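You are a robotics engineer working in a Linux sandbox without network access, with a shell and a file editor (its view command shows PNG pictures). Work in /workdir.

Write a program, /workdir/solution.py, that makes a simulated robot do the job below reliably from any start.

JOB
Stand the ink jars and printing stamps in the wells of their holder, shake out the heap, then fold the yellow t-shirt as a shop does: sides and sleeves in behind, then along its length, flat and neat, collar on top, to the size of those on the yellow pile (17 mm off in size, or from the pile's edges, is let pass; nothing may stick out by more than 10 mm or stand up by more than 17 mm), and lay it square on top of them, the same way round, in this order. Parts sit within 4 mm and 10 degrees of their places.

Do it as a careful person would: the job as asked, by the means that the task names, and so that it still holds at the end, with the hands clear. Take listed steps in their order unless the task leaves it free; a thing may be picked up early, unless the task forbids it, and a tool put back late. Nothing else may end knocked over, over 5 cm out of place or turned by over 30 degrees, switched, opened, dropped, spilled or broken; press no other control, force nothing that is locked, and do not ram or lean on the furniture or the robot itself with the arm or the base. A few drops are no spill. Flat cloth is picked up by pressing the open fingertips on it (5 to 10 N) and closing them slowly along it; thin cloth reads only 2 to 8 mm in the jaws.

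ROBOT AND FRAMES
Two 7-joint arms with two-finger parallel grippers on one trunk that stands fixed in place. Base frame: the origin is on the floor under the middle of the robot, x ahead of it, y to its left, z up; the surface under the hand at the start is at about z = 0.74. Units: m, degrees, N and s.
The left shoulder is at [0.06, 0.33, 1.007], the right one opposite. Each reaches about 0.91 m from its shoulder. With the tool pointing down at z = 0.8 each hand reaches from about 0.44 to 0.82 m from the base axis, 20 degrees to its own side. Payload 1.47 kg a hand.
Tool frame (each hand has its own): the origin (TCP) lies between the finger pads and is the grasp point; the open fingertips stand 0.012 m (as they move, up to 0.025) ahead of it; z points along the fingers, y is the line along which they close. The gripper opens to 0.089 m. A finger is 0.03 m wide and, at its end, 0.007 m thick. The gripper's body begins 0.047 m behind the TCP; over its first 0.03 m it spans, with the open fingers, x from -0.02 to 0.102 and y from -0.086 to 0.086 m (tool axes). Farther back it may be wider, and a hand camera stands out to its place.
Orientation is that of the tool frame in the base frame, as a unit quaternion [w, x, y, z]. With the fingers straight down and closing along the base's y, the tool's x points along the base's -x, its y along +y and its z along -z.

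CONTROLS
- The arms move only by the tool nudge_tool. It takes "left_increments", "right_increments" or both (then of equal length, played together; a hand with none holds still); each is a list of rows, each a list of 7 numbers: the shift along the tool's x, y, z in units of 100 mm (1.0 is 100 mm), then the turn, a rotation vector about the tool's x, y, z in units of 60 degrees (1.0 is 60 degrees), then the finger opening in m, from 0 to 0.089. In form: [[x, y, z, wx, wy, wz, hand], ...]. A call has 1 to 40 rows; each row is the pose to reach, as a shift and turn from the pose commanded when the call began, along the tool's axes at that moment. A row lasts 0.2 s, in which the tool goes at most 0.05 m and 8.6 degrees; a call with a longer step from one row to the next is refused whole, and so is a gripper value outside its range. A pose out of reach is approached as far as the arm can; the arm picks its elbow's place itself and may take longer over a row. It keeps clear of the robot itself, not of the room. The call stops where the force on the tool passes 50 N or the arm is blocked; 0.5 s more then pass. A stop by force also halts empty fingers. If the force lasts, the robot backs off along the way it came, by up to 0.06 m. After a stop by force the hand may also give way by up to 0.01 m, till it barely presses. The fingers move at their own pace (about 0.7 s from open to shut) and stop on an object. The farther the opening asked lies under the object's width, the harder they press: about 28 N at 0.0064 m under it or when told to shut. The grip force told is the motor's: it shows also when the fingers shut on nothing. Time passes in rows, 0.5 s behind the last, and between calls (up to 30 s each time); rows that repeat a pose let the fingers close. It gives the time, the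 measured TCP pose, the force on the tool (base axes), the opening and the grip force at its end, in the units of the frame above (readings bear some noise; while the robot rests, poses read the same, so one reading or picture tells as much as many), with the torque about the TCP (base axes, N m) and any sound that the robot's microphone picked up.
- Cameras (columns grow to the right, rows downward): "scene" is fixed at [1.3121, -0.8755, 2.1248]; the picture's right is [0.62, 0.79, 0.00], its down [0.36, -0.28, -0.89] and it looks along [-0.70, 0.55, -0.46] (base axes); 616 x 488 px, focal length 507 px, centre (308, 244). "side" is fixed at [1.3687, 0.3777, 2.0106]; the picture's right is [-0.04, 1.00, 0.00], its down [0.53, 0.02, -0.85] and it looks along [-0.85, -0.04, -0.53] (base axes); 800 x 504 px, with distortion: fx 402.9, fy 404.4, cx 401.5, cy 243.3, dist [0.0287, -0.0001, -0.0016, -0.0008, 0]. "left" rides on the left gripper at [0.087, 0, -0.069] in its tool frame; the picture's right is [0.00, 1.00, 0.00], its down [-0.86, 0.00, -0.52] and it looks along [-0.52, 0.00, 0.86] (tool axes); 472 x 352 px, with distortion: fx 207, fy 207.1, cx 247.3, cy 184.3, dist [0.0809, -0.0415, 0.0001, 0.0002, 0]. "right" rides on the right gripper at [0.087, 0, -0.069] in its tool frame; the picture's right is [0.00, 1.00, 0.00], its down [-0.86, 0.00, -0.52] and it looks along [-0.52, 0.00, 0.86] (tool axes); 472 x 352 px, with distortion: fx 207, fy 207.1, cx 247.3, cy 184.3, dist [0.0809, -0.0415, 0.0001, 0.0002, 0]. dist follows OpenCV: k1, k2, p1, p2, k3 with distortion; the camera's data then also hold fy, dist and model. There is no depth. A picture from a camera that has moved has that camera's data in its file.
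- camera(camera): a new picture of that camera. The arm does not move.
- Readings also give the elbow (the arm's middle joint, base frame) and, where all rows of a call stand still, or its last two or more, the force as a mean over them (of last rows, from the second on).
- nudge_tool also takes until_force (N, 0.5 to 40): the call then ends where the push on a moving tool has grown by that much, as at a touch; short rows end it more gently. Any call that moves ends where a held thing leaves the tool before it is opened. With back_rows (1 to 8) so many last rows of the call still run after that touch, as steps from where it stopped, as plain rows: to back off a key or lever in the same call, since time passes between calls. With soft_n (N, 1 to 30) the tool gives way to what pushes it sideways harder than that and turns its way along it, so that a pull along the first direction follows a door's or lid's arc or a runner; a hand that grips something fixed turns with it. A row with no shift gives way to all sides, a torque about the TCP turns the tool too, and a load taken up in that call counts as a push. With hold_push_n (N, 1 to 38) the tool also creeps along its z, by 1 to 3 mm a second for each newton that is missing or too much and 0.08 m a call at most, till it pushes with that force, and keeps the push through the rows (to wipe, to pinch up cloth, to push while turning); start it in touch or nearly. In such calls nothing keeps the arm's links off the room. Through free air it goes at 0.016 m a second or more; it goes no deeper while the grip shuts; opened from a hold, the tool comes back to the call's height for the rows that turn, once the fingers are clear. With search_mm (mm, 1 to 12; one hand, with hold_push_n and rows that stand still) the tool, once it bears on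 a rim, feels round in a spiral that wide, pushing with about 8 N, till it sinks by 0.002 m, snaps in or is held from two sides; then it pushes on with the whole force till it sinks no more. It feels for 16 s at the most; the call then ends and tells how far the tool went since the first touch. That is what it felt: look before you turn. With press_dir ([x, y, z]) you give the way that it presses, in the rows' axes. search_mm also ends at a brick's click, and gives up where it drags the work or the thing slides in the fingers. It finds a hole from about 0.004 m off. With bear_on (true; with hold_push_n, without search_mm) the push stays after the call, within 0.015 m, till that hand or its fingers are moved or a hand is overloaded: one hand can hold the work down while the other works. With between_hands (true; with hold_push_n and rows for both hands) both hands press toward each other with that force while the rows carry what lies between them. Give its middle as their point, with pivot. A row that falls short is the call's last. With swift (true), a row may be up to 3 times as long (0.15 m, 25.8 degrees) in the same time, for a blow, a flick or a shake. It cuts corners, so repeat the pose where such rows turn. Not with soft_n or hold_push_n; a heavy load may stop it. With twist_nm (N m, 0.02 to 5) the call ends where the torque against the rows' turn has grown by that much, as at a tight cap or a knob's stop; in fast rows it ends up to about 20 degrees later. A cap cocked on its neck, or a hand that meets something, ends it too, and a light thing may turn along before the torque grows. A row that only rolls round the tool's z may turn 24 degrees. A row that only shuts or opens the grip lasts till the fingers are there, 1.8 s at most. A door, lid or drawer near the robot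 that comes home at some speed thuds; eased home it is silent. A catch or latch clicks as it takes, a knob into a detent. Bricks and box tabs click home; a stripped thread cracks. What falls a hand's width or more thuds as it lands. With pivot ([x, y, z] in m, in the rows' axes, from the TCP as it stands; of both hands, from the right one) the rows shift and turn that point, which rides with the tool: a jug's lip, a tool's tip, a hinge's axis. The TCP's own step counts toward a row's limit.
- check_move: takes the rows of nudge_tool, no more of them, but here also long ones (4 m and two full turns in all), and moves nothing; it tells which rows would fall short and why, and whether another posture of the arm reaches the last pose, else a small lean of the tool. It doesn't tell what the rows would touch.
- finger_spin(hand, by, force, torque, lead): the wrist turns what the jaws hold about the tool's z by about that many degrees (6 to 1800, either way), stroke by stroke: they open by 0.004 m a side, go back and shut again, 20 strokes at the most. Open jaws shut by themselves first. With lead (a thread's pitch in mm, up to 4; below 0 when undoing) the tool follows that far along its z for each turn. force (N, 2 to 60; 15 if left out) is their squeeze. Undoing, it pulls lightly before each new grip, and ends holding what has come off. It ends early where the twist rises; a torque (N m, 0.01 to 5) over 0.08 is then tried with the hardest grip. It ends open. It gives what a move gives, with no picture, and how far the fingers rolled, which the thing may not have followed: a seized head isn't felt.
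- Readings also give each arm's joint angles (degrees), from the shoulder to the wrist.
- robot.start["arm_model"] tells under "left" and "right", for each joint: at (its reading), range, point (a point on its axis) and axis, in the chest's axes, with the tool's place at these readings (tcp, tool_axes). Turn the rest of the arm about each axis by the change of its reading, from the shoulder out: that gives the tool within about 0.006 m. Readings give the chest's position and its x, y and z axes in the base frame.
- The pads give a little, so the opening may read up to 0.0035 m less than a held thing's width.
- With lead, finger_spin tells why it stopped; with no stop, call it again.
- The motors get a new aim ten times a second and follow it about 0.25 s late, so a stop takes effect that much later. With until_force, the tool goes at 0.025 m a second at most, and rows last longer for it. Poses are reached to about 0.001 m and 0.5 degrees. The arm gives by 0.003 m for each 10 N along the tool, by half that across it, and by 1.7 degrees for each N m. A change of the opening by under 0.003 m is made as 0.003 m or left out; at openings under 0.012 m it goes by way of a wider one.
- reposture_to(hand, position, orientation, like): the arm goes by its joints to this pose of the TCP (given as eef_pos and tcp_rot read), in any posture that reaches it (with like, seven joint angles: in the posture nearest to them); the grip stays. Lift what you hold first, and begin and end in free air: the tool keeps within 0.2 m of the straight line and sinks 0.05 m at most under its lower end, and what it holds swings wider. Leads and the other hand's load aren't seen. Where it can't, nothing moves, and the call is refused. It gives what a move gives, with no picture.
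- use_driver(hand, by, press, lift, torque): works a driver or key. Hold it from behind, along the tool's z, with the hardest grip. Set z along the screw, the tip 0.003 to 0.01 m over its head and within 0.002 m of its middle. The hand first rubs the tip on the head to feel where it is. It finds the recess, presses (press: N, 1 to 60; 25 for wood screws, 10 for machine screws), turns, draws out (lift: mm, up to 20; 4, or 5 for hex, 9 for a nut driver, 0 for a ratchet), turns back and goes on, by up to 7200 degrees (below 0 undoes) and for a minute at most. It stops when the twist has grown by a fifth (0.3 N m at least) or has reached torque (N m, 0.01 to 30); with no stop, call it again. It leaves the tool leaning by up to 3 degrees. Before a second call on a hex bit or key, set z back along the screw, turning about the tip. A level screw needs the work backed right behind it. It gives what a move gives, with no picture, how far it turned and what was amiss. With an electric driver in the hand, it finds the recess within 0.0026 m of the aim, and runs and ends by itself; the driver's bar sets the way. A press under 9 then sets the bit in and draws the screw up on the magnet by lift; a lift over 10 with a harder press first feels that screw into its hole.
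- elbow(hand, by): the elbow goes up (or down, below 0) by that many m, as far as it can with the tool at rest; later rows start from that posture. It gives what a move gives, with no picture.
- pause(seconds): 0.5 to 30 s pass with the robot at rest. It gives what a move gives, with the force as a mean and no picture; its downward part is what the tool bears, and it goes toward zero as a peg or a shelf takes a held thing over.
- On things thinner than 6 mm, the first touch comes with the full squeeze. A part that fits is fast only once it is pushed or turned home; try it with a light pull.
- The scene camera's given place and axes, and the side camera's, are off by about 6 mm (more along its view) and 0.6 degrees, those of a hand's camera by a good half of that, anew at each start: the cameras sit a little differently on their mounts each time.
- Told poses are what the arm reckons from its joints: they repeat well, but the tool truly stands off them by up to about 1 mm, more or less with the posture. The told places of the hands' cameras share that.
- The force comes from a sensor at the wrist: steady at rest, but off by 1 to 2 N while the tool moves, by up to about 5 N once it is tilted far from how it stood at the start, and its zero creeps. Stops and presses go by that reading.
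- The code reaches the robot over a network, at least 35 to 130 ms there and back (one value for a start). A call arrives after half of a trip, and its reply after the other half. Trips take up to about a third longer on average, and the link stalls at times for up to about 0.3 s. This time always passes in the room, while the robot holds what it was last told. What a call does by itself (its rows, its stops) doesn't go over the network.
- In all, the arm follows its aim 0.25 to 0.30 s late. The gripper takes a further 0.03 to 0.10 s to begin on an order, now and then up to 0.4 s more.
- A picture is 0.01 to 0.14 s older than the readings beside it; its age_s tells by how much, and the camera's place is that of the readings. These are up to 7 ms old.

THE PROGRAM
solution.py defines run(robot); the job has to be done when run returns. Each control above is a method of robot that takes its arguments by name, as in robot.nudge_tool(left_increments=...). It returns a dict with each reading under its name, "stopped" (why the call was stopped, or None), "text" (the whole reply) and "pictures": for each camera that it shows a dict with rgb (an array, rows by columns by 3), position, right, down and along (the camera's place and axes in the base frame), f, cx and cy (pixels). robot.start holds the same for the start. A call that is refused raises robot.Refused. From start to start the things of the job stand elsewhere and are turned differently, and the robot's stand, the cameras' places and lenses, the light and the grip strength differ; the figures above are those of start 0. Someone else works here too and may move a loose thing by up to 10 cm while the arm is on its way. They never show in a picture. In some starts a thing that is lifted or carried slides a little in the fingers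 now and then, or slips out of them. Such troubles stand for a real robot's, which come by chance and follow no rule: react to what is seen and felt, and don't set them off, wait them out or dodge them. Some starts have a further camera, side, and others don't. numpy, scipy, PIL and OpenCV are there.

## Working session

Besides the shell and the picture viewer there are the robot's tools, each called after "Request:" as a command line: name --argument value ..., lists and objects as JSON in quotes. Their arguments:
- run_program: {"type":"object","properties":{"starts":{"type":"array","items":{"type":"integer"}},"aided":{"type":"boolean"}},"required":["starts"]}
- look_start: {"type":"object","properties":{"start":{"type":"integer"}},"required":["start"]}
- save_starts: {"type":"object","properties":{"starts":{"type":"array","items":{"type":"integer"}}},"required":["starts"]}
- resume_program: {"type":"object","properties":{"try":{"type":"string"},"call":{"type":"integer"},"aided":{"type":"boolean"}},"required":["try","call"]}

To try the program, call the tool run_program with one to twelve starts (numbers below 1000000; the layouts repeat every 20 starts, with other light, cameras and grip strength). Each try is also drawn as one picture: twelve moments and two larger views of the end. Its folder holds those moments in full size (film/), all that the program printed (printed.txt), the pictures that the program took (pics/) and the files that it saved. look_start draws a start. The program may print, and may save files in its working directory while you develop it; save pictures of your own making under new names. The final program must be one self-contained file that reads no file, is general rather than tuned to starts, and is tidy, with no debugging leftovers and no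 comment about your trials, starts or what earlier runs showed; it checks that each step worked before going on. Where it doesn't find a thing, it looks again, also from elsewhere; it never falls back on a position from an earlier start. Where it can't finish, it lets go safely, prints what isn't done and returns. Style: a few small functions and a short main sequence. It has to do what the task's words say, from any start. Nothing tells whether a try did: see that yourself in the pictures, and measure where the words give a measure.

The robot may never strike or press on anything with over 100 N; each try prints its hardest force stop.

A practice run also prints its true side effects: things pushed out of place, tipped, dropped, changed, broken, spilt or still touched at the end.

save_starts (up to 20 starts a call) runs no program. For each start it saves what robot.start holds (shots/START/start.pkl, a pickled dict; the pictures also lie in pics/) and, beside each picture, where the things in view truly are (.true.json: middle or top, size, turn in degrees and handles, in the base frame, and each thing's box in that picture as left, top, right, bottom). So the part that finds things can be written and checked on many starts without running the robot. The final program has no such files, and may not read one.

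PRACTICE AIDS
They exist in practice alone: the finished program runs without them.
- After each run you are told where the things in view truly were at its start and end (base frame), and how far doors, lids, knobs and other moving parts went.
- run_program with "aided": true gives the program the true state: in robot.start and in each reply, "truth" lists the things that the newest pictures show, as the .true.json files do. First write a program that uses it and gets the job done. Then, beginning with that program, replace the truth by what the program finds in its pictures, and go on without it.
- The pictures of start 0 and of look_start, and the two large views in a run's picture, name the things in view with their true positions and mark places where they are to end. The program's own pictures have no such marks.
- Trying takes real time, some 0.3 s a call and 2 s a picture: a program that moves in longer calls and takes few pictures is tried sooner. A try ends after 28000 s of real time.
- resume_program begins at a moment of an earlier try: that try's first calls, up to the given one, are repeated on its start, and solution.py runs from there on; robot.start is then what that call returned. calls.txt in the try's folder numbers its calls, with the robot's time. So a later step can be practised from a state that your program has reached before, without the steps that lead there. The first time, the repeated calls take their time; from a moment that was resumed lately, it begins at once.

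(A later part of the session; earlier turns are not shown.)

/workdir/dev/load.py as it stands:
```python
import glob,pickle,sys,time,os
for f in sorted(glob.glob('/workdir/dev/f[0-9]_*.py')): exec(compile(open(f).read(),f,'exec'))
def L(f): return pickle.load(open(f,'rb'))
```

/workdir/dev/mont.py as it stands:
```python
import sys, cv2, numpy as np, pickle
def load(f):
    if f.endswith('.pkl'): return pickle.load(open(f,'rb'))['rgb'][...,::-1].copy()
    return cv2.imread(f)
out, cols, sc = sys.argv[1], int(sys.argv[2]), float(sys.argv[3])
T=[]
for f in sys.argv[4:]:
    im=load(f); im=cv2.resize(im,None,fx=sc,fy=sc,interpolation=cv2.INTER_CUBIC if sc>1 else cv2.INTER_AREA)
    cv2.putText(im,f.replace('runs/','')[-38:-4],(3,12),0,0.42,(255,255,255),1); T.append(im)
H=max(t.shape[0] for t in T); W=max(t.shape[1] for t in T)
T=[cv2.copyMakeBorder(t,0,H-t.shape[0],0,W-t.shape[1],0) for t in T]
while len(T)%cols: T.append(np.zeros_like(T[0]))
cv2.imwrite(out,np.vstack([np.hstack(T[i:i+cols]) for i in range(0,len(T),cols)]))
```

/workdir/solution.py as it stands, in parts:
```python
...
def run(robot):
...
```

Request:
run_program --starts '[324,325,326,327,328,329,330,331,332,333,334,335]'

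```text
start 324: the program ran to its end; ended at 387 s after 201 calls; force stops 0; side effects: none; picture: runs/035_start324/film.png
truly, at the start (base frame, m): fabric ink jar middle [0.315, 0.128, 0.775], turned -90.0 degrees; fabric ink jar middle [0.383, 0.14, 0.775], turned -90.0 degrees; fabric ink jar middle [0.451, 0.128, 0.775], turned -90.0 degrees; printing stamp middle [0.516, 0.133, 0.767], turned -90.0 degrees; printing stamp middle [0.572, 0.133, 0.767], turned -90.0 degrees; yellow t-shirt middle [0.317, -0.151, 0.772], its own corners (two of the hem, then the upper outer ends) [[0.396, -0.147, 0.741], [0.324, -0.156, 0.741], [0.268, -0.053, 0.741], [0.372, -0.228, 0.741]], the middle of its top edge [0.233, -0.129, 0.745], 21% lying open; ink holder middle [0.44, 0.246, 0.757], turned -90.0 degrees; ink board middle [0.44, 0.188, 0.748], turned -90.0 degrees
truly, at the end (base frame, m): fabric ink jar middle [0.323, 0.246, 0.781], turned -90.0 degrees; fabric ink jar middle [0.386, 0.245, 0.781], turned -90.0 degrees; fabric ink jar middle [0.448, 0.245, 0.781], turned -90.0 degrees; printing stamp middle [0.506, 0.246, 0.773], turned -91.0 degrees; printing stamp middle [0.561, 0.246, 0.773], turned -90.0 degrees; yellow t-shirt middle [0.583, -0.613, 0.793], its own corners (two of the hem, then the upper outer ends) [[0.675, -0.636, 0.791], [0.636, -0.672, 0.792], [0.646, -0.603, 0.796], [0.625, -0.64, 0.789]], the middle of its top edge [0.681, -0.669, 0.783], 28% lying open; folded yellow t-shirt middle [0.591, -0.617, 0.771], turned -118.0 degrees; folded yellow t-shirt middle [0.584, -0.613, 0.75], turned -119.0 degrees; ink holder middle [0.44, 0.246, 0.757], turned -90.0 degrees; ink board middle [0.44, 0.188, 0.748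], turned -90.0 degrees

start 325: the program ran to its end; ended at 464 s after 231 calls; force stops 0; side effects: none; picture: runs/035_start325/film.png
truly, at the start (base frame, m): fabric ink jar middle [0.315, 0.128, 0.775], turned -90.0 degrees; fabric ink jar middle [0.383, 0.14, 0.775], turned -90.0 degrees; fabric ink jar middle [0.451, 0.128, 0.775], turned -90.0 degrees; printing stamp middle [0.516, 0.133, 0.767], turned -90.0 degrees; printing stamp middle [0.572, 0.133, 0.767], turned -90.0 degrees; yellow t-shirt middle [0.323, -0.133, 0.772], its own corners (two of the hem, then the upper outer ends) [[0.244, -0.138, 0.741], [0.316, -0.129, 0.741], [0.372, -0.231, 0.741], [0.268, -0.056, 0.741]], the middle of its top edge [0.407, -0.155, 0.745], 21% lying open; ink holder middle [0.44, 0.246, 0.757], turned -90.0 degrees; ink board middle [0.44, 0.188, 0.748], turned -90.0 degrees
truly, at the end (base frame, m): fabric ink jar middle [0.323, 0.244, 0.781], turned -90.0 degrees; fabric ink jar middle [0.384, 0.245, 0.781], turned -89.0 degrees; fabric ink jar middle [0.447, 0.244, 0.781], turned -90.0 degrees; printing stamp middle [0.507, 0.246, 0.773], turned -90.0 degrees; printing stamp middle [0.561, 0.246, 0.773], turned -90.0 degrees; yellow t-shirt middle [0.558, -0.713, 0.794], its own corners (two of the hem, then the upper outer ends) [[0.636, -0.72, 0.79], [0.645, -0.773, 0.783], [0.616, -0.674, 0.807], [0.591, -0.729, 0.786]], the middle of its top edge [0.669, -0.745, 0.783], 28% lying open; folded yellow t-shirt middle [0.566, -0.716, 0.771], turned -102.0 degrees; folded yellow t-shirt middle [0.56, -0.722, 0.75], turned -104.0 degrees; ink holder middle [0.44, 0.246, 0.757], turned -90.0 degrees; ink board middle [0.44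, 0.188, 0.748], turned -90.0 degrees

start 326: the program ran to its end; ended at 425 s after 215 calls; force stops 0; side effects: none; picture: runs/035_start326/film.png
truly, at the start (base frame, m): fabric ink jar middle [0.315, 0.128, 0.775], turned -90.0 degrees; fabric ink jar middle [0.383, 0.14, 0.775], turned -90.0 degrees; fabric ink jar middle [0.451, 0.128, 0.775], turned -90.0 degrees; printing stamp middle [0.516, 0.133, 0.767], turned -90.0 degrees; printing stamp middle [0.572, 0.133, 0.767], turned -90.0 degrees; yellow t-shirt middle [0.323, -0.133, 0.772], its own corners (two of the hem, then the upper outer ends) [[0.244, -0.138, 0.741], [0.316, -0.129, 0.741], [0.372, -0.231, 0.741], [0.268, -0.056, 0.741]], the middle of its top edge [0.407, -0.155, 0.745], 21% lying open; ink holder middle [0.44, 0.246, 0.757], turned -90.0 degrees; ink board middle [0.44, 0.188, 0.748], turned -90.0 degrees
truly, at the end (base frame, m): fabric ink jar middle [0.323, 0.246, 0.781], turned -90.0 degrees; fabric ink jar middle [0.385, 0.246, 0.781], turned -90.0 degrees; fabric ink jar middle [0.448, 0.246, 0.781], turned -90.0 degrees; printing stamp middle [0.507, 0.245, 0.773], turned -91.0 degrees; printing stamp middle [0.561, 0.245, 0.773], turned -91.0 degrees; yellow t-shirt middle [0.505, -0.73, 0.796], its own corners (two of the hem, then the upper outer ends) [[0.605, -0.709, 0.788], [0.574, -0.751, 0.783], [0.54, -0.699, 0.806], [0.553, -0.733, 0.792]], the middle of its top edge [0.617, -0.735, 0.783], 26% lying open; folded yellow t-shirt middle [0.51, -0.732, 0.771], turned -92.0 degrees; folded yellow t-shirt middle [0.507, -0.737, 0.75], turned -93.0 degrees; ink holder middle [0.44, 0.246, 0.757], turned -90.0 degrees; ink board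 middle [0.44, 0.188, 0.748], turned -90.0 degrees

start 327: the program ran to its end; ended at 422 s after 214 calls; force stops 0; side effects: none; picture: runs/035_start327/film.png
truly, at the start (base frame, m): fabric ink jar middle [0.315, 0.128, 0.775], turned -90.0 degrees; fabric ink jar middle [0.383, 0.14, 0.775], turned -90.0 degrees; fabric ink jar middle [0.451, 0.128, 0.775], turned -90.0 degrees; printing stamp middle [0.516, 0.133, 0.767], turned -90.0 degrees; printing stamp middle [0.572, 0.133, 0.767], turned -90.0 degrees; yellow t-shirt middle [0.317, -0.151, 0.772], its own corners (two of the hem, then the upper outer ends) [[0.396, -0.147, 0.741], [0.324, -0.156, 0.741], [0.268, -0.053, 0.741], [0.372, -0.228, 0.741]], the middle of its top edge [0.233, -0.129, 0.745], 21% lying open; ink holder middle [0.44, 0.246, 0.757], turned -90.0 degrees; ink board middle [0.44, 0.188, 0.748], turned -90.0 degrees
truly, at the end (base frame, m): fabric ink jar middle [0.323, 0.244, 0.781], turned -90.0 degrees; fabric ink jar middle [0.385, 0.244, 0.781], turned -90.0 degrees; fabric ink jar middle [0.447, 0.245, 0.781], turned -90.0 degrees; printing stamp middle [0.508, 0.246, 0.773], turned -89.0 degrees; printing stamp middle [0.562, 0.245, 0.773], turned -90.0 degrees; yellow t-shirt middle [0.443, -0.669, 0.794], its own corners (two of the hem, then the upper outer ends) [[0.545, -0.672, 0.789], [0.517, -0.738, 0.797], [0.489, -0.65, 0.806], [0.503, -0.656, 0.792]], the middle of its top edge [0.544, -0.704, 0.784], 27% lying open; folded yellow t-shirt middle [0.449, -0.673, 0.771], turned -107.0 degrees; folded yellow t-shirt middle [0.443, -0.676, 0.75], turned -108.0 degrees; ink holder middle [0.44, 0.246, 0.757], turned -90.0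 degrees; ink board middle [0.44, 0.188, 0.748], turned -90.0 degrees

start 328: the program ran to its end; ended at 510 s after 264 calls; force stops 0; side effects: none; picture: runs/035_start328/film.png
truly, at the start (base frame, m): fabric ink jar middle [0.315, 0.128, 0.775], turned -90.0 degrees; fabric ink jar middle [0.383, 0.14, 0.775], turned -90.0 degrees; fabric ink jar middle [0.451, 0.128, 0.775], turned -90.0 degrees; printing stamp middle [0.516, 0.133, 0.767], turned -90.0 degrees; printing stamp middle [0.572, 0.133, 0.767], turned -90.0 degrees; yellow t-shirt middle [0.317, -0.151, 0.772], its own corners (two of the hem, then the upper outer ends) [[0.396, -0.147, 0.741], [0.324, -0.156, 0.741], [0.268, -0.053, 0.741], [0.372, -0.228, 0.741]], the middle of its top edge [0.233, -0.129, 0.745], 21% lying open; ink holder middle [0.44, 0.246, 0.757], turned -90.0 degrees; ink board middle [0.44, 0.188, 0.748], turned -90.0 degrees
truly, at the end (base frame, m): fabric ink jar middle [0.323, 0.245, 0.781], turned -90.0 degrees; fabric ink jar middle [0.384, 0.245, 0.781], turned -90.0 degrees; fabric ink jar middle [0.447, 0.244, 0.781], turned -90.0 degrees; printing stamp middle [0.506, 0.245, 0.773], turned -91.0 degrees; printing stamp middle [0.56, 0.245, 0.773], turned -90.0 degrees; yellow t-shirt middle [0.656, -0.691, 0.793], its own corners (two of the hem, then the upper outer ends) [[0.739, -0.632, 0.79], [0.761, -0.707, 0.789], [0.674, -0.639, 0.799], [0.729, -0.691, 0.787]], the middle of its top edge [0.763, -0.661, 0.783], 28% lying open; ink holder middle [0.44, 0.246, 0.757], turned -90.0 degrees; ink board middle [0.44, 0.188, 0.748], turned -90.0 degrees

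start 329: the program ran to its end; ended at 378 s after 202 calls; force stops 0; side effects: none; picture: runs/035_start329/film.png
truly, at the start (base frame, m): fabric ink jar middle [0.315, 0.128, 0.775], turned -90.0 degrees; fabric ink jar middle [0.383, 0.14, 0.775], turned -90.0 degrees; fabric ink jar middle [0.451, 0.128, 0.775], turned -90.0 degrees; printing stamp middle [0.516, 0.133, 0.767], turned -90.0 degrees; printing stamp middle [0.572, 0.133, 0.767], turned -90.0 degrees; yellow t-shirt middle [0.317, -0.151, 0.772], its own corners (two of the hem, then the upper outer ends) [[0.396, -0.147, 0.741], [0.324, -0.156, 0.741], [0.268, -0.053, 0.741], [0.372, -0.228, 0.741]], the middle of its top edge [0.233, -0.129, 0.745], 21% lying open; ink holder middle [0.44, 0.246, 0.757], turned -90.0 degrees; ink board middle [0.44, 0.188, 0.748], turned -90.0 degrees
truly, at the end (base frame, m): fabric ink jar middle [0.324, 0.245, 0.781], turned -90.0 degrees; fabric ink jar middle [0.385, 0.245, 0.781], turned -90.0 degrees; fabric ink jar middle [0.447, 0.246, 0.781], turned -90.0 degrees; printing stamp middle [0.507, 0.245, 0.773], turned -91.0 degrees; printing stamp middle [0.562, 0.246, 0.773], turned -91.0 degrees; yellow t-shirt middle [0.611, -0.659, 0.794], its own corners (two of the hem, then the upper outer ends) [[0.713, -0.671, 0.786], [0.692, -0.742, 0.785], [0.674, -0.638, 0.8], [0.639, -0.693, 0.786]], the middle of its top edge [0.715, -0.689, 0.783], 26% lying open; folded yellow t-shirt middle [0.618, -0.656, 0.771], turned -110.0 degrees; folded yellow t-shirt middle [0.612, -0.656, 0.75], turned -112.0 degrees; ink holder middle [0.44, 0.246, 0.757], turned -90.0 degrees; ink board middle [0.44, 0.188, 0.748], turned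 -90.0 degrees

start 330: the program ran to its end; ended at 455 s after 223 calls; force stops 0; side effects: none; picture: runs/035_start330/film.png
truly, at the start (base frame, m): fabric ink jar middle [0.315, 0.128, 0.775], turned -90.0 degrees; fabric ink jar middle [0.383, 0.14, 0.775], turned -90.0 degrees; fabric ink jar middle [0.451, 0.128, 0.775], turned -90.0 degrees; printing stamp middle [0.516, 0.133, 0.767], turned -90.0 degrees; printing stamp middle [0.572, 0.133, 0.767], turned -90.0 degrees; yellow t-shirt middle [0.317, -0.151, 0.772], its own corners (two of the hem, then the upper outer ends) [[0.396, -0.147, 0.741], [0.324, -0.156, 0.741], [0.268, -0.053, 0.741], [0.372, -0.228, 0.741]], the middle of its top edge [0.233, -0.129, 0.745], 21% lying open; ink holder middle [0.44, 0.246, 0.757], turned -90.0 degrees; ink board middle [0.44, 0.188, 0.748], turned -90.0 degrees
truly, at the end (base frame, m): fabric ink jar middle [0.324, 0.245, 0.781], turned -90.0 degrees; fabric ink jar middle [0.384, 0.245, 0.781], turned -90.0 degrees; fabric ink jar middle [0.447, 0.245, 0.781], turned -90.0 degrees; printing stamp middle [0.507, 0.246, 0.773], turned -90.0 degrees; printing stamp middle [0.561, 0.246, 0.773], turned -89.0 degrees; yellow t-shirt middle [0.637, -0.707, 0.794], its own corners (two of the hem, then the upper outer ends) [[0.727, -0.701, 0.798], [0.73, -0.754, 0.791], [0.697, -0.704, 0.793], [0.685, -0.723, 0.787]], the middle of its top edge [0.74, -0.734, 0.788], 28% lying open; ink holder middle [0.44, 0.246, 0.757], turned -90.0 degrees; ink board middle [0.44, 0.188, 0.748], turned -90.0 degrees

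start 331: the program ran to its end; ended at 1188 s after 571 calls; force stops 0; side effects: none; picture: runs/035_start331/film.png
truly, at the start (base frame, m): fabric ink jar middle [0.315, 0.128, 0.775], turned -90.0 degrees; fabric ink jar middle [0.383, 0.14, 0.775], turned -90.0 degrees; fabric ink jar middle [0.451, 0.128, 0.775], turned -90.0 degrees; printing stamp middle [0.516, 0.133, 0.767], turned -90.0 degrees; printing stamp middle [0.572, 0.133, 0.767], turned -90.0 degrees; yellow t-shirt middle [0.323, -0.133, 0.772], its own corners (two of the hem, then the upper outer ends) [[0.244, -0.138, 0.741], [0.316, -0.129, 0.741], [0.372, -0.231, 0.741], [0.268, -0.056, 0.741]], the middle of its top edge [0.407, -0.155, 0.745], 21% lying open; ink holder middle [0.44, 0.246, 0.757], turned -90.0 degrees; ink board middle [0.44, 0.188, 0.748], turned -90.0 degrees
truly, at the end (base frame, m): fabric ink jar middle [0.324, 0.246, 0.781], turned -90.0 degrees; fabric ink jar middle [0.386, 0.245, 0.781], turned -90.0 degrees; fabric ink jar middle [0.448, 0.246, 0.781], turned -91.0 degrees; printing stamp middle [0.507, 0.246, 0.773], turned -90.0 degrees; printing stamp middle [0.562, 0.245, 0.773], turned -90.0 degrees; yellow t-shirt middle [0.584, -0.757, 0.795], its own corners (two of the hem, then the upper outer ends) [[0.682, -0.715, 0.784], [0.646, -0.812, 0.792], [0.637, -0.702, 0.807], [0.624, -0.805, 0.803]], the middle of its top edge [0.698, -0.753, 0.783], 27% lying open; folded yellow t-shirt middle [0.592, -0.756, 0.771], turned -90.0 degrees; folded yellow t-shirt middle [0.593, -0.76, 0.75], turned -91.0 degrees; ink holder middle [0.44, 0.246, 0.757], turned -90.0 degrees; ink board middle [0.44, 0.188, 0.748], turned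 -90.0 degrees

start 332: the program ran to its end; ended at 447 s after 222 calls; force stops 0; side effects: none; picture: runs/035_start332/film.png
truly, at the start (base frame, m): fabric ink jar middle [0.315, 0.128, 0.775], turned -90.0 degrees; fabric ink jar middle [0.383, 0.14, 0.775], turned -90.0 degrees; fabric ink jar middle [0.451, 0.128, 0.775], turned -90.0 degrees; printing stamp middle [0.516, 0.133, 0.767], turned -90.0 degrees; printing stamp middle [0.572, 0.133, 0.767], turned -90.0 degrees; yellow t-shirt middle [0.317, -0.151, 0.772], its own corners (two of the hem, then the upper outer ends) [[0.396, -0.147, 0.741], [0.324, -0.156, 0.741], [0.268, -0.053, 0.741], [0.372, -0.228, 0.741]], the middle of its top edge [0.233, -0.129, 0.745], 21% lying open; ink holder middle [0.44, 0.246, 0.757], turned -90.0 degrees; ink board middle [0.44, 0.188, 0.748], turned -90.0 degrees
truly, at the end (base frame, m): fabric ink jar middle [0.323, 0.246, 0.781], turned -90.0 degrees; fabric ink jar middle [0.385, 0.246, 0.781], turned -90.0 degrees; fabric ink jar middle [0.448, 0.246, 0.781], turned -91.0 degrees; printing stamp middle [0.506, 0.245, 0.773], turned -91.0 degrees; printing stamp middle [0.561, 0.245, 0.773], turned -90.0 degrees; yellow t-shirt middle [0.565, -0.751, 0.794], its own corners (two of the hem, then the upper outer ends) [[0.672, -0.728, 0.787], [0.644, -0.794, 0.794], [0.597, -0.716, 0.798], [0.613, -0.797, 0.798]], the middle of its top edge [0.672, -0.748, 0.787], 26% lying open; folded yellow t-shirt middle [0.57, -0.747, 0.771], turned -90.0 degrees; folded yellow t-shirt middle [0.572, -0.749, 0.75], turned -90.0 degrees; ink holder middle [0.44, 0.246, 0.757], turned -90.0 degrees; ink board middle [0.44, 0.188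, 0.748], turned -90.0 degrees

start 333: the program ran to its end; ended at 1823 s after 893 calls; force stops 0; side effects: none; picture: runs/035_start333/film.png
truly, at the start (base frame, m): fabric ink jar middle [0.315, 0.128, 0.775], turned -90.0 degrees; fabric ink jar middle [0.383, 0.14, 0.775], turned -90.0 degrees; fabric ink jar middle [0.451, 0.128, 0.775], turned -90.0 degrees; printing stamp middle [0.516, 0.133, 0.767], turned -90.0 degrees; printing stamp middle [0.572, 0.133, 0.767], turned -90.0 degrees; yellow t-shirt middle [0.323, -0.133, 0.772], its own corners (two of the hem, then the upper outer ends) [[0.244, -0.138, 0.741], [0.316, -0.129, 0.741], [0.372, -0.231, 0.741], [0.268, -0.056, 0.741]], the middle of its top edge [0.407, -0.155, 0.745], 21% lying open; ink holder middle [0.44, 0.246, 0.757], turned -90.0 degrees; ink board middle [0.44, 0.188, 0.748], turned -90.0 degrees
truly, at the end (base frame, m): fabric ink jar middle [0.382, 0.247, 0.781], turned -90.0 degrees; fabric ink jar middle [0.321, 0.246, 0.781], turned -110.0 degrees; fabric ink jar middle [0.445, 0.246, 0.781], turned -91.0 degrees; printing stamp middle [0.505, 0.246, 0.773], turned -91.0 degrees; printing stamp middle [0.559, 0.245, 0.773], turned -89.0 degrees; yellow t-shirt middle [0.488, -0.662, 0.794], its own corners (two of the hem, then the upper outer ends) [[0.575, -0.682, 0.79], [0.546, -0.743, 0.783], [0.543, -0.633, 0.8], [0.55, -0.681, 0.801]], the middle of its top edge [0.588, -0.723, 0.783], 29% lying open; folded yellow t-shirt middle [0.494, -0.667, 0.771], turned -112.0 degrees; folded yellow t-shirt middle [0.488, -0.663, 0.75], turned -112.0 degrees; ink holder middle [0.439, 0.245, 0.757], turned -90.0 degrees; ink board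 middle [0.439, 0.188, 0.748], turned -90.0 degrees

start 334: the program ran to its end; ended at 559 s after 307 calls; force stops 0; side effects: none; picture: runs/035_start334/film.png
truly, at the start (base frame, m): fabric ink jar middle [0.315, 0.128, 0.775], turned -90.0 degrees; fabric ink jar middle [0.383, 0.14, 0.775], turned -90.0 degrees; fabric ink jar middle [0.451, 0.128, 0.775], turned -90.0 degrees; printing stamp middle [0.516, 0.133, 0.767], turned -90.0 degrees; printing stamp middle [0.572, 0.133, 0.767], turned -90.0 degrees; yellow t-shirt middle [0.317, -0.151, 0.772], its own corners (two of the hem, then the upper outer ends) [[0.396, -0.147, 0.741], [0.324, -0.156, 0.741], [0.268, -0.053, 0.741], [0.372, -0.228, 0.741]], the middle of its top edge [0.233, -0.129, 0.745], 21% lying open; ink holder middle [0.44, 0.246, 0.757], turned -90.0 degrees; ink board middle [0.44, 0.188, 0.748], turned -90.0 degrees
truly, at the end (base frame, m): fabric ink jar middle [0.324, 0.247, 0.781], turned -90.0 degrees; fabric ink jar middle [0.384, 0.246, 0.781], turned -90.0 degrees; fabric ink jar middle [0.448, 0.245, 0.781], turned -91.0 degrees; printing stamp middle [0.508, 0.245, 0.773], turned -90.0 degrees; printing stamp middle [0.561, 0.244, 0.773], turned -91.0 degrees; yellow t-shirt middle [0.473, -0.644, 0.794], its own corners (two of the hem, then the upper outer ends) [[0.576, -0.62, 0.787], [0.565, -0.678, 0.793], [0.527, -0.598, 0.799], [0.523, -0.643, 0.791]], the middle of its top edge [0.579, -0.651, 0.785], 27% lying open; folded yellow t-shirt middle [0.477, -0.644, 0.771], turned -90.0 degrees; folded yellow t-shirt middle [0.476, -0.645, 0.75], turned -90.0 degrees; ink holder middle [0.44, 0.245, 0.757], turned -90.0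 degrees; ink board middle [0.44, 0.188, 0.748], turned -90.0 degrees

start 335: the program ran to its end; ended at 426 s after 211 calls; force stops 0; side effects: none; picture: runs/035_start335/film.png
truly, at the start (base frame, m): fabric ink jar middle [0.315, 0.128, 0.775], turned -90.0 degrees; fabric ink jar middle [0.383, 0.14, 0.775], turned -90.0 degrees; fabric ink jar middle [0.451, 0.128, 0.775], turned -90.0 degrees; printing stamp middle [0.516, 0.133, 0.767], turned -90.0 degrees; printing stamp middle [0.572, 0.133, 0.767], turned -90.0 degrees; yellow t-shirt middle [0.317, -0.151, 0.772], its own corners (two of the hem, then the upper outer ends) [[0.396, -0.147, 0.741], [0.324, -0.156, 0.741], [0.268, -0.053, 0.741], [0.372, -0.228, 0.741]], the middle of its top edge [0.233, -0.129, 0.745], 21% lying open; ink holder middle [0.44, 0.246, 0.757], turned -90.0 degrees; ink board middle [0.44, 0.188, 0.748], turned -90.0 degrees
truly, at the end (base frame, m): fabric ink jar middle [0.323, 0.246, 0.781], turned -90.0 degrees; fabric ink jar middle [0.384, 0.247, 0.781], turned -90.0 degrees; fabric ink jar middle [0.446, 0.245, 0.781], turned -90.0 degrees; printing stamp middle [0.507, 0.245, 0.773], turned -89.0 degrees; printing stamp middle [0.562, 0.245, 0.773], turned -89.0 degrees; yellow t-shirt middle [0.643, -0.635, 0.794], its own corners (two of the hem, then the upper outer ends) [[0.748, -0.623, 0.789], [0.701, -0.696, 0.783], [0.69, -0.607, 0.802], [0.692, -0.654, 0.795]], the middle of its top edge [0.751, -0.662, 0.783], 27% lying open; folded yellow t-shirt middle [0.654, -0.637, 0.771], turned -101.0 degrees; folded yellow t-shirt middle [0.652, -0.644, 0.75], turned -102.0 degrees; ink holder middle [0.44, 0.246, 0.757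], turned -90.0 degrees; ink board middle [0.44, 0.188, 0.748], turned -90.0 degrees
```

```bash
cd /workdir/dev; python3 fin2.py /tmp/fin2.png ../runs/035_*; cat ../runs/035_*/printed.txt; python3 bulge.py ../runs/035_*; grep -c . ../runs/035_start333/calls.txt; grep -h "left the tool\|thud" ../runs/035_*/calls.txt | head
```

```text
324 n 2 pile 179 x 217 stack 184 x 226 beyond L 2 R 3 fold 3 collar 6
325 n 2 pile 180 x 218 stack 185 x 229 beyond L 2 R 3 fold 1 collar 10
326 n 2 pile 181 x 219 stack 184 x 228 beyond L 1 R 2 fold 2 collar 7
327 n 4 pile 182 x 220 stack 192 x 231 beyond L 2 R 7 fold 3 collar 8
328 n 6 pile 183 x 219 stack 197 x 227 beyond L 6 R 9 fold 4 collar 4
329 n 2 pile 180 x 219 stack 190 x 230 beyond L 2 R 8 fold 2 collar 9
330 n 6 pile 182 x 223 stack 195 x 231 beyond L -0 R 13 fold 4 collar 4
331 n 2 pile 184 x 222 stack 188 x 233 beyond L 2 R 2 fold 2 collar 9
332 n 6 pile 185 x 223 stack 194 x 235 beyond L -1 R 9 fold 2 collar 11
333 n 6 pile 182 x 222 stack 203 x 231 beyond L 12 R 10 fold 2 collar 7
334 n 6 pile 178 x 214 stack 197 x 223 beyond L 8 R 11 fold 0 collar 8
335 n 4 pile 175 x 214 stack 190 x 226 beyond L 3 R 11 fold 9 collar 3
035_start324   |   92    2    3 /  92    1    6 /-116  112
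035_start325   |   92    1    2 /  93    2    2 /-114  117
035_start326   |   92    1    2 /  92    1    6 /-116  114
035_start327   |   93    1    1 / 100    3    9 /-116  114 |   93    1    2 /  98    4    8 /-116  115
035_start328   |  104    1    9 /  95    2    6 /-116  114 |   97    2    7 / 103    2    7 /-117  113
035_start329   |   92    1    2 /  98    1    8 /-115  116
035_start330   |   91    1    1 / 107    2    4 /-119  113 |   91    1    1 / 104    3    3 /-119  113
035_start331   |   94    1    5 /  94    1    6 /-117  117
035_start332   |   92    2    3 / 108    2    8 /-117  118 |   92    1    4 / 104    3    4 /-117  120
035_start333   |  108    3    8 / 100    1    4 /-115  115 |  102    3    6 / 106    2    8 /-117  115
035_start334   |   97    2    6 / 102    2   11 /-109  114 |   97    3    6 / 100    2    9 /-109  114
035_start335   |   91    1    1 / 101    3   10 /-119  110 |   91    1    1 /  99    3    8 /-119  108
887
```

View /tmp/fin2.png

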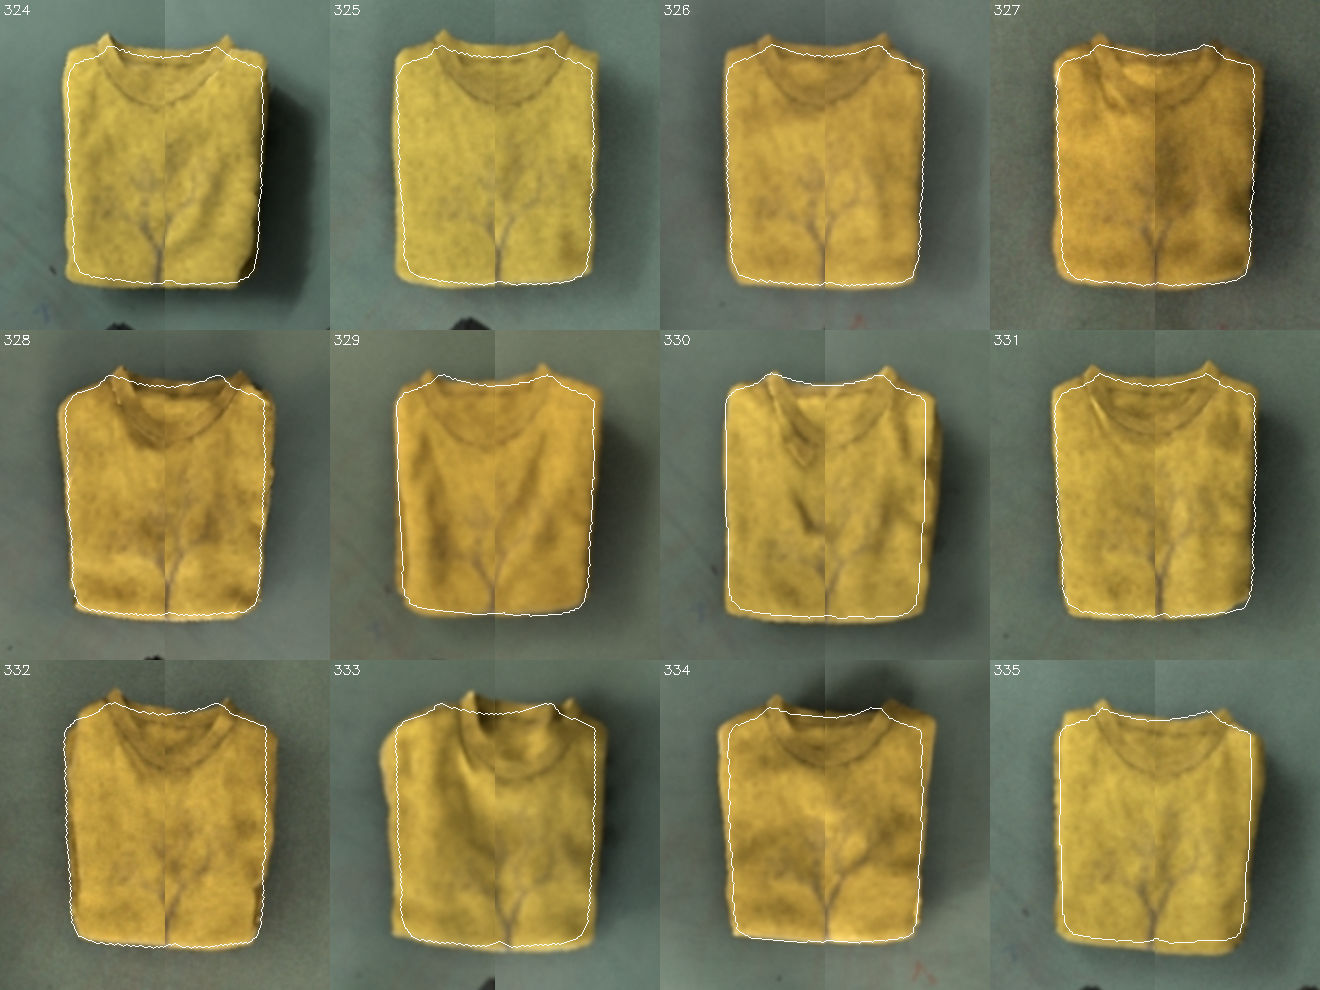

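```bash
cd /workdir/dev; cat f3_*.py
```

```text
# ---------------------------------------------------------------- jars and stamps

WELLS = {"jar": (-0.1157, -0.0543, 0.0072), "stamp": (0.0662, 0.12)}
HOLDER = np.vstack([box(-0.1487, 0.04, 0.0328, 0.769), box(0.04, 0.149, 0.0328, 0.762), *(ring(v, 0.023, 0.769) for v in WELLS["jar"]),
                    *(box(v - 0.0212, v + 0.0212, 0.0212, 0.762) for v in WELLS["stamp"])])
OUTLINE = {"jar": ring(0, 0.0228, 0.8), "stamp": np.vstack([box(-0.0205, 0.0205, 0.0205, 0.761), ring(0, 0.0115, 0.784, 24)])}
TURNS = {"jar": [0], "stamp": range(0, 90, 6)}
GRIP_WIDTH = {"jar": 0.045, "stamp": 0.0236}
GRIP_HEIGHT = {"jar": 0.783, "stamp": 0.771}
RIM = {"jar": 0.023, "stamp": 0.017}
WELL = {"jar": ring(0, 0.023, 0.768), "stamp": box(-0.0212, 0.0212, 0.0212, 0.762)}
TOP = {"jar": ring(0, 0.0228, 0.81), "stamp": ring(0, 0.0115, 0.788, 24)}
LYING = {"jar": np.vstack([box(-0.03, 0.03, 0.0225, 0.775), [(v, u, 0.788, 0) for v in (-0.007, 0.011, 0.018) for u in np.linspace(-0.012, 0.012, 9)]]),
         "stamp": np.vstack([box(-0.006, 0.006, 0.0205, 0.784), [row for row in ring(0.02, 0.0115, 0.762, 24) if row[0] > 0.016]])}
FREE_SPOT = np.array([0.66, 0.0])
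HELD_STAMP = np.array([row for z, back in ((0.75, 0.02), (0.763, 0.003)) for row in box(-0.0205, 0.0205, 0.0205, z) if row[0] > back])


def look_left(arms, xy, yaw):
    arms.go("left", at(xy - 0.063 * ray(yaw), 0.93), yaw, 15 * ray(yaw), shoulder=0)
    return arms.picture("left")


def holder_in(picture, guess, free_height=False):
    """The holder's frame near a guess, and by how much it seems too high."""
    fits = search(picture, HOLDER, guess.origin, 0.28, guess.course + np.arange(-24, 25, 3), 4)
    frame, score = max(fits, key=lambda fit: fit[1] - np.linalg.norm(fit[0].origin - guess.origin))
    if score < 0.22:
        raise Trouble("the holder is not to be seen")
    return refine(picture, HOLDER, frame, free_height)


def find_holder(arms):
    for xy in np.array([(0.45, 0.18), (0.6, 0.18), (0.35, 0.05)]):
        (frame, score), = search(look_left(arms, xy, 90), HOLDER, xy, 0.3, range(-180, 180, 4))
        if score > 0.44:
            return frame
    raise Trouble("the holder is not to be seen")


def calibrate(arms, holder):
    """Sees the holder from opposite sides, which tells where it truly is, and so how each hand's camera sits."""
    def correct(hand, seen, raised):
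        if np.linalg.norm(holder.origin - seen.origin) > 0.018:
            raise Trouble("the holder has moved")
        arms.camera_shift[hand] += arms.tcp(hand)[1].inv().apply(at(holder.origin - seen.origin, -raised))

    (first, _), (second, raised) = (holder_in(look_left(arms, holder.origin, yaw), holder, True) for yaw in (90, -90))
    holder = Frame((first.origin + second.origin) / 2, first.course)
    correct("left", second, raised)
    arms.park("left")
    yaw = outward("right", holder.origin)
    arms.go("right", at(holder.origin - 0.1 * ray(yaw), 1.06), yaw, 40 * ray(yaw), shoulder=0)
    correct("right", *holder_in(arms.picture("right"), holder, True))
    return holder


def blue_shares(picture, frame, rows, z):
    """How much of each of these rows of the frame is blue."""
    view = colours(picture, frame.xy(*np.meshgrid(np.linspace(-0.013, 0.013, 14), rows)), z)
    return (view[..., 2] > 1.25 * view[..., 1]).mean(1)


def looks_upright(picture, kind, frame):
    """Jars have blue lids; stamps have a wooden knob that is redder than their block, and hide their blue rubber."""
    blue = blue_shares(picture, frame, np.linspace(-0.013, 0.013, 14), 0.807 if kind == "jar" else 0.775).mean()
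    if kind == "jar":
        return blue > 0.93
    knob = colour(picture, frame.origin, 0.78)
    block = np.median([colour(picture, frame.xy(u, v), 0.76, 0.002) for u in (-0.015, 0.015) for v in (-0.015, 0.015)], 0)
    return blue < 0.03 and knob[0] > 1.4 * knob[2] and knob[1] > 0.9 * block[1] and knob[0] / knob[2] > block[0] / block[2]


def looks_lying(picture, kind, frame):
    """From its foot to its top, a jar shows blue, white and blue; a stamp shows a blue strip and then only wood."""
    blue = blue_shares(picture, frame, np.arange(-0.03, 0.031, 0.002), 0.784)
    if kind == "jar":
        return min(blue[3:9].mean(), blue[24:28].mean()) > 0.6 and blue[14:19].mean() < 0.35
    return blue[8:14].max() > 0.7 and max(blue[0], blue[17:].max()) < 0.2


def is_filled(picture, holder, kind, v):
    if kind == "jar":
        return looks_upright(picture, kind, Frame(holder.xy(0, v), 0))
    rim = np.median([colour(picture, holder.xy(u, v), 0.762, 0.002) for u in (-0.027, 0.027)], 0)
    return colour(picture, holder.xy(0, v), 0.786)[1] > 0.96 * rim[1]


def lying_parts(picture, kind, centre, half):
    fits = [fit for first in range(0, 360, 90) for fit in search(picture, LYING[kind], centre, half, range(first, first + 90, 9), 6)]
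    return [frame for frame, score in sorted(fits, key=lambda fit: -fit[1]) if score > 0.38 and looks_lying(picture, kind, frame)]


def is_apart(frame, places):
    return all(np.linalg.norm(frame.origin - place) > 0.032 for place in places)


def loose_parts(picture, holder, kind):
    """The parts that stand on the board beside the holder."""
    parts, lying = [], [frame.origin for frame in lying_parts(picture, kind, holder.xy(-0.058, 0), 0.2)]
    for frame, score in search(picture, OUTLINE[kind], holder.xy(-0.058, 0), 0.22, TURNS[kind], 9):
        u, v = holder.uv(frame.origin)
        if score > 0.34 and -0.14 < u < -0.05 and abs(v) < 0.16 and is_apart(frame, lying) and looks_upright(picture, kind, frame):
            parts.append(refine(picture, OUTLINE[kind], frame)[0])
    return parts


def stray_part(picture, holder, kind, centre, half, known):
    """A part that is none of the known ones: its frame and whether it lies on its side, or None."""
    for frame in lying_parts(picture, kind, centre, half):
        return frame, True
    for frame, score in search(picture, TOP[kind], centre, half, [0], 9) + search(picture, OUTLINE[kind], centre, half, TURNS[kind], 9):
        u, v = holder.uv(frame.origin)
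        likely = -0.14 < u < 0.05 and abs(v) < 0.155 or np.linalg.norm(frame.origin - FREE_SPOT) < 0.06
        clear = score > 0.42 and colour(picture, frame.origin, 0.788)[0] > 1.15 * colour(picture, frame.origin, 0.77, 0.04)[0]
        if score > 0.3 and is_apart(frame, known) and looks_upright(picture, kind, frame) and (kind == "jar" or likely and clear):
            return frame, False


def free_yaw(xy, course, reach, others):
    """The yaw nearest to the course at which the fingers, that far apart, stay clear of the other parts."""
    def room(yaw):
        fingers = Frame(xy, yaw).xy(np.repeat([-reach, reach], 3), np.tile([-0.015, 0, 0.015], 2))
        return min([0.03] + [np.linalg.norm(fingers - other, axis=1).min() for other in others])

    return max(course + np.array([0, 20, -20, 45, -45, 70, -70, 90]), key=room)


def see_well(arms, kind, well, yaw):
    """Sees the well from the very place where the hand is going to fill it."""
    arms.go("left", at(well.origin, 0.87), yaw)
    arms.move(dict(left=dict(tip=at(well.origin, 0.825), grip=OPEN)))
    seen = refine(arms.picture("left"), WELL[kind], well)[0]
    arms.move(arms.rise(0.865))
    return Frame(seen.origin, well.course)


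def take_part(arms, kind, part, yaw):
    arms.go("left", at(part.origin, 0.87), yaw)
    arms.move(dict(left=dict(tip=at(part.origin, 0.815), grip=GRIP_WIDTH[kind] + 0.024)))
    if arms.move(dict(left=dict(tip=at(part.origin, GRIP_HEIGHT[kind]))), until_force=6):
        raise Trouble(f"the fingers met something beside the {kind}")
    arms.move(dict(left=dict(grip=0)), {})
    if abs(arms.gap("left") - GRIP_WIDTH[kind]) > 0.004:
        raise Trouble(f"the {kind} is not in the fingers")


def aim_stamp(arms, well):
    """Sees how the stamp sits in the fingers: the hand's place and yaw that put it right over the well."""
    tip, yaw = (arms.pose("left")[key] for key in ("tip", "yaw"))
    guess = Frame(tip[:2], yaw + wrap(well.course - yaw, 90))
    seen = refine(arms.picture("left"), HELD_STAMP + [0, 0, tip[2] - GRIP_HEIGHT["stamp"], 0], guess)[0]
    return tip[:2] + well.origin - seen.origin, yaw + guess.course - seen.course


def lower_into(arms, kind, place, yaw):
    """Feels for the way past the rim, along a small spiral, and lowers the held part to the floor of the well."""
    rim, floor = GRIP_HEIGHT[kind] + RIM[kind], GRIP_HEIGHT[kind] + 0.006
    if arms.move(dict(left=dict(tip=at(place, rim + 0.005), yaw=yaw)), until_force=5):
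        return False
    for attempt in range(8):
        aim = place + 0.0008 * np.sqrt(attempt) * ray(137 * attempt)
        arms.move(dict(left=dict(tip=at(aim, rim + 0.005)), rows=2), {}, step=0.02)
        rest = arms.force("left")[2]
        arms.move(dict(left=dict(tip=at(aim, rim - 0.002)), rows=3))
        if arms.force("left")[2] - rest < 2.5:
            arms.move(dict(left=dict(tip=at(aim, floor - 0.002))), until_force=5)
            if arms.pose("left")["tip"][2] < floor + 0.0035:
                return True
    return False


def seat(arms, kind, part, well, others):
    """Puts a part in its well, or back where it stood if it does not go in. Tells whether it went in."""
    yaw = nearest_yaw("left", part.origin, free_yaw(part.origin, well.course, GRIP_WIDTH[kind] / 2 + 0.02, others), 180)
    turned = yaw + (wrap(well.course - yaw, 180) if kind == "jar" else wrap(well.course - part.course, 90))
    well = see_well(arms, kind, well, turned)
    take_part(arms, kind, part, yaw)
    path = np.linspace(part.origin, well.origin, 20)
    low = GRIP_HEIGHT[kind]
    high = low + (0.08 if any(np.linalg.norm(path - other, axis=1).min() < 0.05 for other in others) else RIM[kind] + 0.022)
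    arms.move(dict(left=dict(tip=at(part.origin, high))), dict(left=dict(tip=at(well.origin, high), yaw=turned)),
              dict(left=dict(tip=at(well.origin, low + RIM[kind] + 0.022))), step=0.03)
    if lower_into(arms, kind, *(aim_stamp(arms, well) if kind == "stamp" else (well.origin, turned))):
        return True
    arms.move(dict(left=dict(tip=at(well.origin, high))), dict(left=dict(tip=at(part.origin, high), yaw=yaw)), step=0.03)
    arms.move(dict(left=dict(tip=at(part.origin, low - 0.002))), until_force=5)
    return False


def open_and_rise(arms):
    with suppress(Trouble):
        arms.move(dict(left=dict(grip=min(OPEN, arms.gap("left") + 0.016)), rows=3))
    with suppress(Trouble):
        arms.move(arms.rise(0.88))


def shift_part(arms, tip, yaw, grip, goal, turned, lean=(0, 0)):
    """Takes a part as low as the fingers get, and sets it down elsewhere by touch."""
    arms.go("left", at(tip, 0.88), yaw)
    arms.move(dict(left=dict(tip=at(tip, 0.835), grip=grip)))
    arms.move(dict(left=dict(tip=tip)), until_force=5)
    arms.move(dict(left=dict(tip=arms.pose("left")["tip"] + [0, 0, 0.002])), dict(left=dict(grip=0)), {})
    if not 0.015 < arms.gap("left") < grip - 0.01:
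        raise Trouble("the part is not in the fingers")
    arms.move(arms.rise(0.85), dict(left=dict(tip=at(goal, 0.85), yaw=turned)), dict(left=dict(tip=at(goal, 0.84), lean=lean)), step=0.03)
    arms.move(dict(left=dict(tip=at(goal, TABLE + 0.005))), until_force=4)


def find_stray(arms, holder, kind, known):
    """Looks around for a part that has slipped, and then from right above it."""
    for xy, yaw in ((holder.xy(-0.03, 0), 90), (FREE_SPOT, 0), (holder.xy(-0.08, 0), -90), (holder.xy(-0.2, 0), 0)):
        stray = stray_part(look_left(arms, xy, yaw), holder, kind, xy, 0.2, known)
        stray = stray and stray_part(look_left(arms, stray[0].origin, yaw), holder, kind, stray[0].origin, 0.06, known)
        if stray:
            return kind, *stray


def fetch_stray(arms, holder, known, kind, part, lying):
    """Takes a part one step towards standing on the board again: turned so that it can be gripped, then stood up, then brought back."""
    endwise = abs(holder.uv(part.origin)[0]) < 0.085 and abs(wrap(part.course - holder.course, 180)) < 35
    if not lying:
        others = np.array([FREE_SPOT + [0.1, 0], *(xy for xy in known if is_apart(part, [xy]))])
        spot = max(holder.xy(np.full(26, -0.11), np.linspace(-0.125, 0.125, 26)), key=lambda xy: np.linalg.norm(xy - others, axis=1).min())
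        yaw = nearest_yaw("left", part.origin, free_yaw(part.origin, holder.course + 90, GRIP_WIDTH[kind] / 2 + 0.02, others), 180)
        shift_part(arms, at(part.origin, GRIP_HEIGHT[kind]), yaw, GRIP_WIDTH[kind] + 0.03, spot, yaw)
    elif endwise or abs(wrap(part.course - outward("left", part.origin))) > 135:
        yaw = nearest_yaw("left", part.origin, part.course + 90 * endwise, 180)
        shift_part(arms, at(part.origin, 0.751), yaw, 0.085, FREE_SPOT, yaw - wrap(part.course))
    else:
        shift_part(arms, at(part.origin, 0.751), nearest_yaw("left", part.origin, part.course), 0.07, FREE_SPOT, 0, (72, 0))


def survey(picture, holder, seated):
    """The wells that look filled, the loose parts paired with empty wells, the places of known parts and the kinds that lack one."""
    filled = {(kind, v) for kind in WELLS for v in WELLS[kind] if is_filled(picture, holder, kind, v)}
    loose = [(kind, part) for kind in WELLS for part in loose_parts(picture, holder, kind)]
    jobs = [(kind, part, v) for kind, part in loose for v in WELLS[kind] if (kind, v) not in filled]
    known = [(kind, part.origin) for kind, part in loose] + [(kind, holder.xy(0, v)) for kind, v in seated & filled]
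    missing = [kind for kind in WELLS if sum(other == kind for other, xy in known) < len(WELLS[kind])]
    return filled, sorted(jobs, key=lambda job: np.linalg.norm(job[1].origin - holder.xy(0, job[2]))), [xy for kind, xy in known], missing


def seat_parts(arms, holder):
    """Fills one well after the other, looking anew before each. A part that has slipped, or twice would not go in, is first stood afresh."""
    seated, tried = set(), []
    for attempt in range(28):
        with suppress(Trouble):
            picture = look_left(arms, holder.xy(-0.058, 0), -90 if attempt > 6 and attempt % 3 == 1 else 90)
            holder = holder_in(picture, holder)[0]
            filled, jobs, known, missing = survey(picture, holder, seated)
            stray = next(filter(None, (find_stray(arms, holder, kind, known) for kind in missing)), None)
            if len(filled) == sum(map(len, WELLS.values())) and not stray:
                return
            if jobs and not stray and sum(np.linalg.norm(jobs[0][1].origin - xy) < 0.015 for xy in tried) > 1:
                stray, tried = (*jobs[0][:2], False), []
            if stray and not (jobs and attempt % 5 == 4):
                fetch_stray(arms, holder, known, *stray)
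            elif jobs:
                kind, part, v = jobs[0]
                seated, tried = seated & filled, [*tried[-1:], part.origin]
                if seat(arms, kind, part, Frame(holder.xy(0, v), holder.course), [xy for xy in known if xy is not part.origin]):
                    seated.add((kind, v))
        open_and_rise(arms)
    raise Trouble("a well of the holder is still empty")
```

```bash
cd /workdir; cmp solution.py dev/old/035/solution.py && echo "same as tested"; cat > /tmp/q3.py <<'PY'
import glob,json,subprocess
num=lambda f:int(f.split('/')[-1].split('_')[0])
for d in sorted(glob.glob('/workdir/runs/035_*')):
    L=sorted(glob.glob(d+'/pics/*left.png'),key=num); R=sorted(glob.glob(d+'/pics/*right.png'),key=num)
    z=[json.load(open(f[:-4]+'.json'))['position'][2] for f in R]
    print(d[-3:],'left pictures',len(L),'wide cloth looks',sum(a>1.27 for a in z))
fs=[]
for s in ('333','334'):
    L=[f for f in sorted(glob.glob(f'/workdir/runs/035_start{s}/pics/*left.png'),key=num) if json.load(open(f[:-4]+'.json'))['position'][2]>0.99][3:]
    print(s,len(L)); fs+=L[:18]
subprocess.run(['python3','/workdir/dev/mont.py','/tmp/m3.png','6','0.55']+fs)
PY
timeout 60 python3 /tmp/q3.py
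```

```text
same as tested
324 left pictures 17 wide cloth looks 3
325 left pictures 17 wide cloth looks 4
326 left pictures 17 wide cloth looks 4
327 left pictures 17 wide cloth looks 3
328 left pictures 20 wide cloth looks 3
329 left pictures 17 wide cloth looks 3
330 left pictures 17 wide cloth looks 3
331 left pictures 17 wide cloth looks 25
332 left pictures 17 wide cloth looks 3
333 left pictures 19 wide cloth looks 40
334 left pictures 24 wide cloth looks 3
335 left pictures 17 wide cloth looks 3
333 8
334 10
```

View /tmp/m3.png

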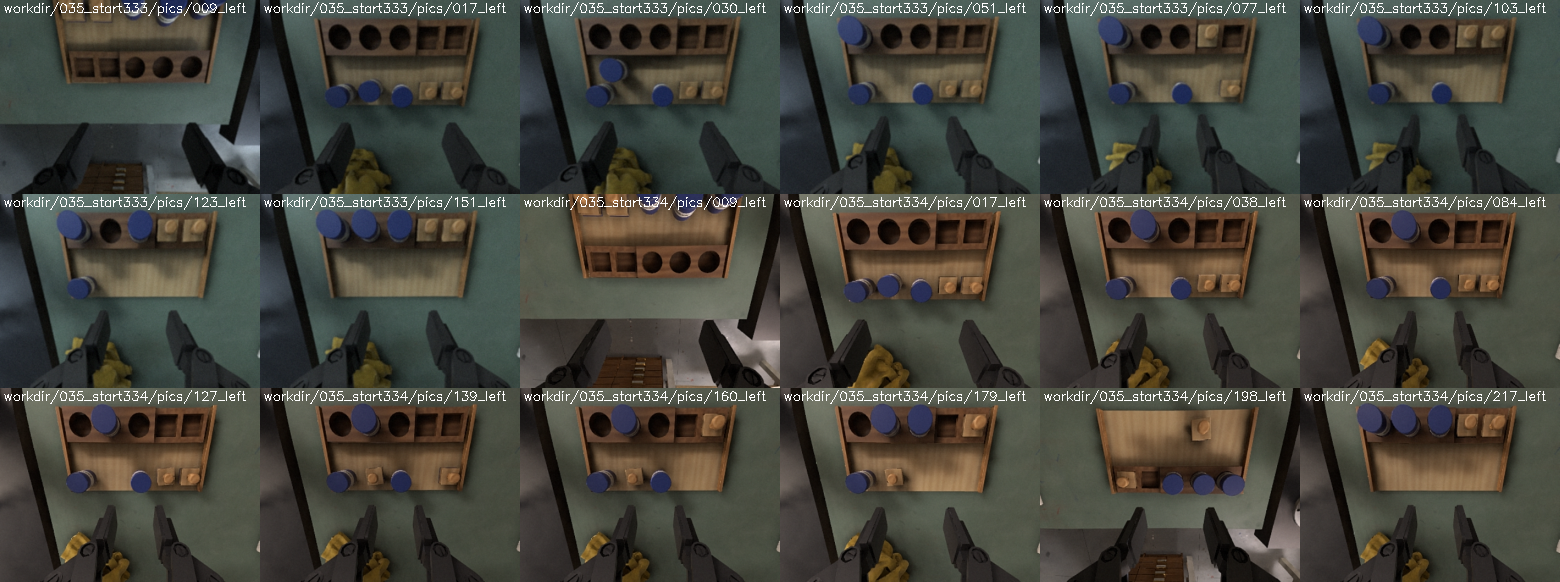

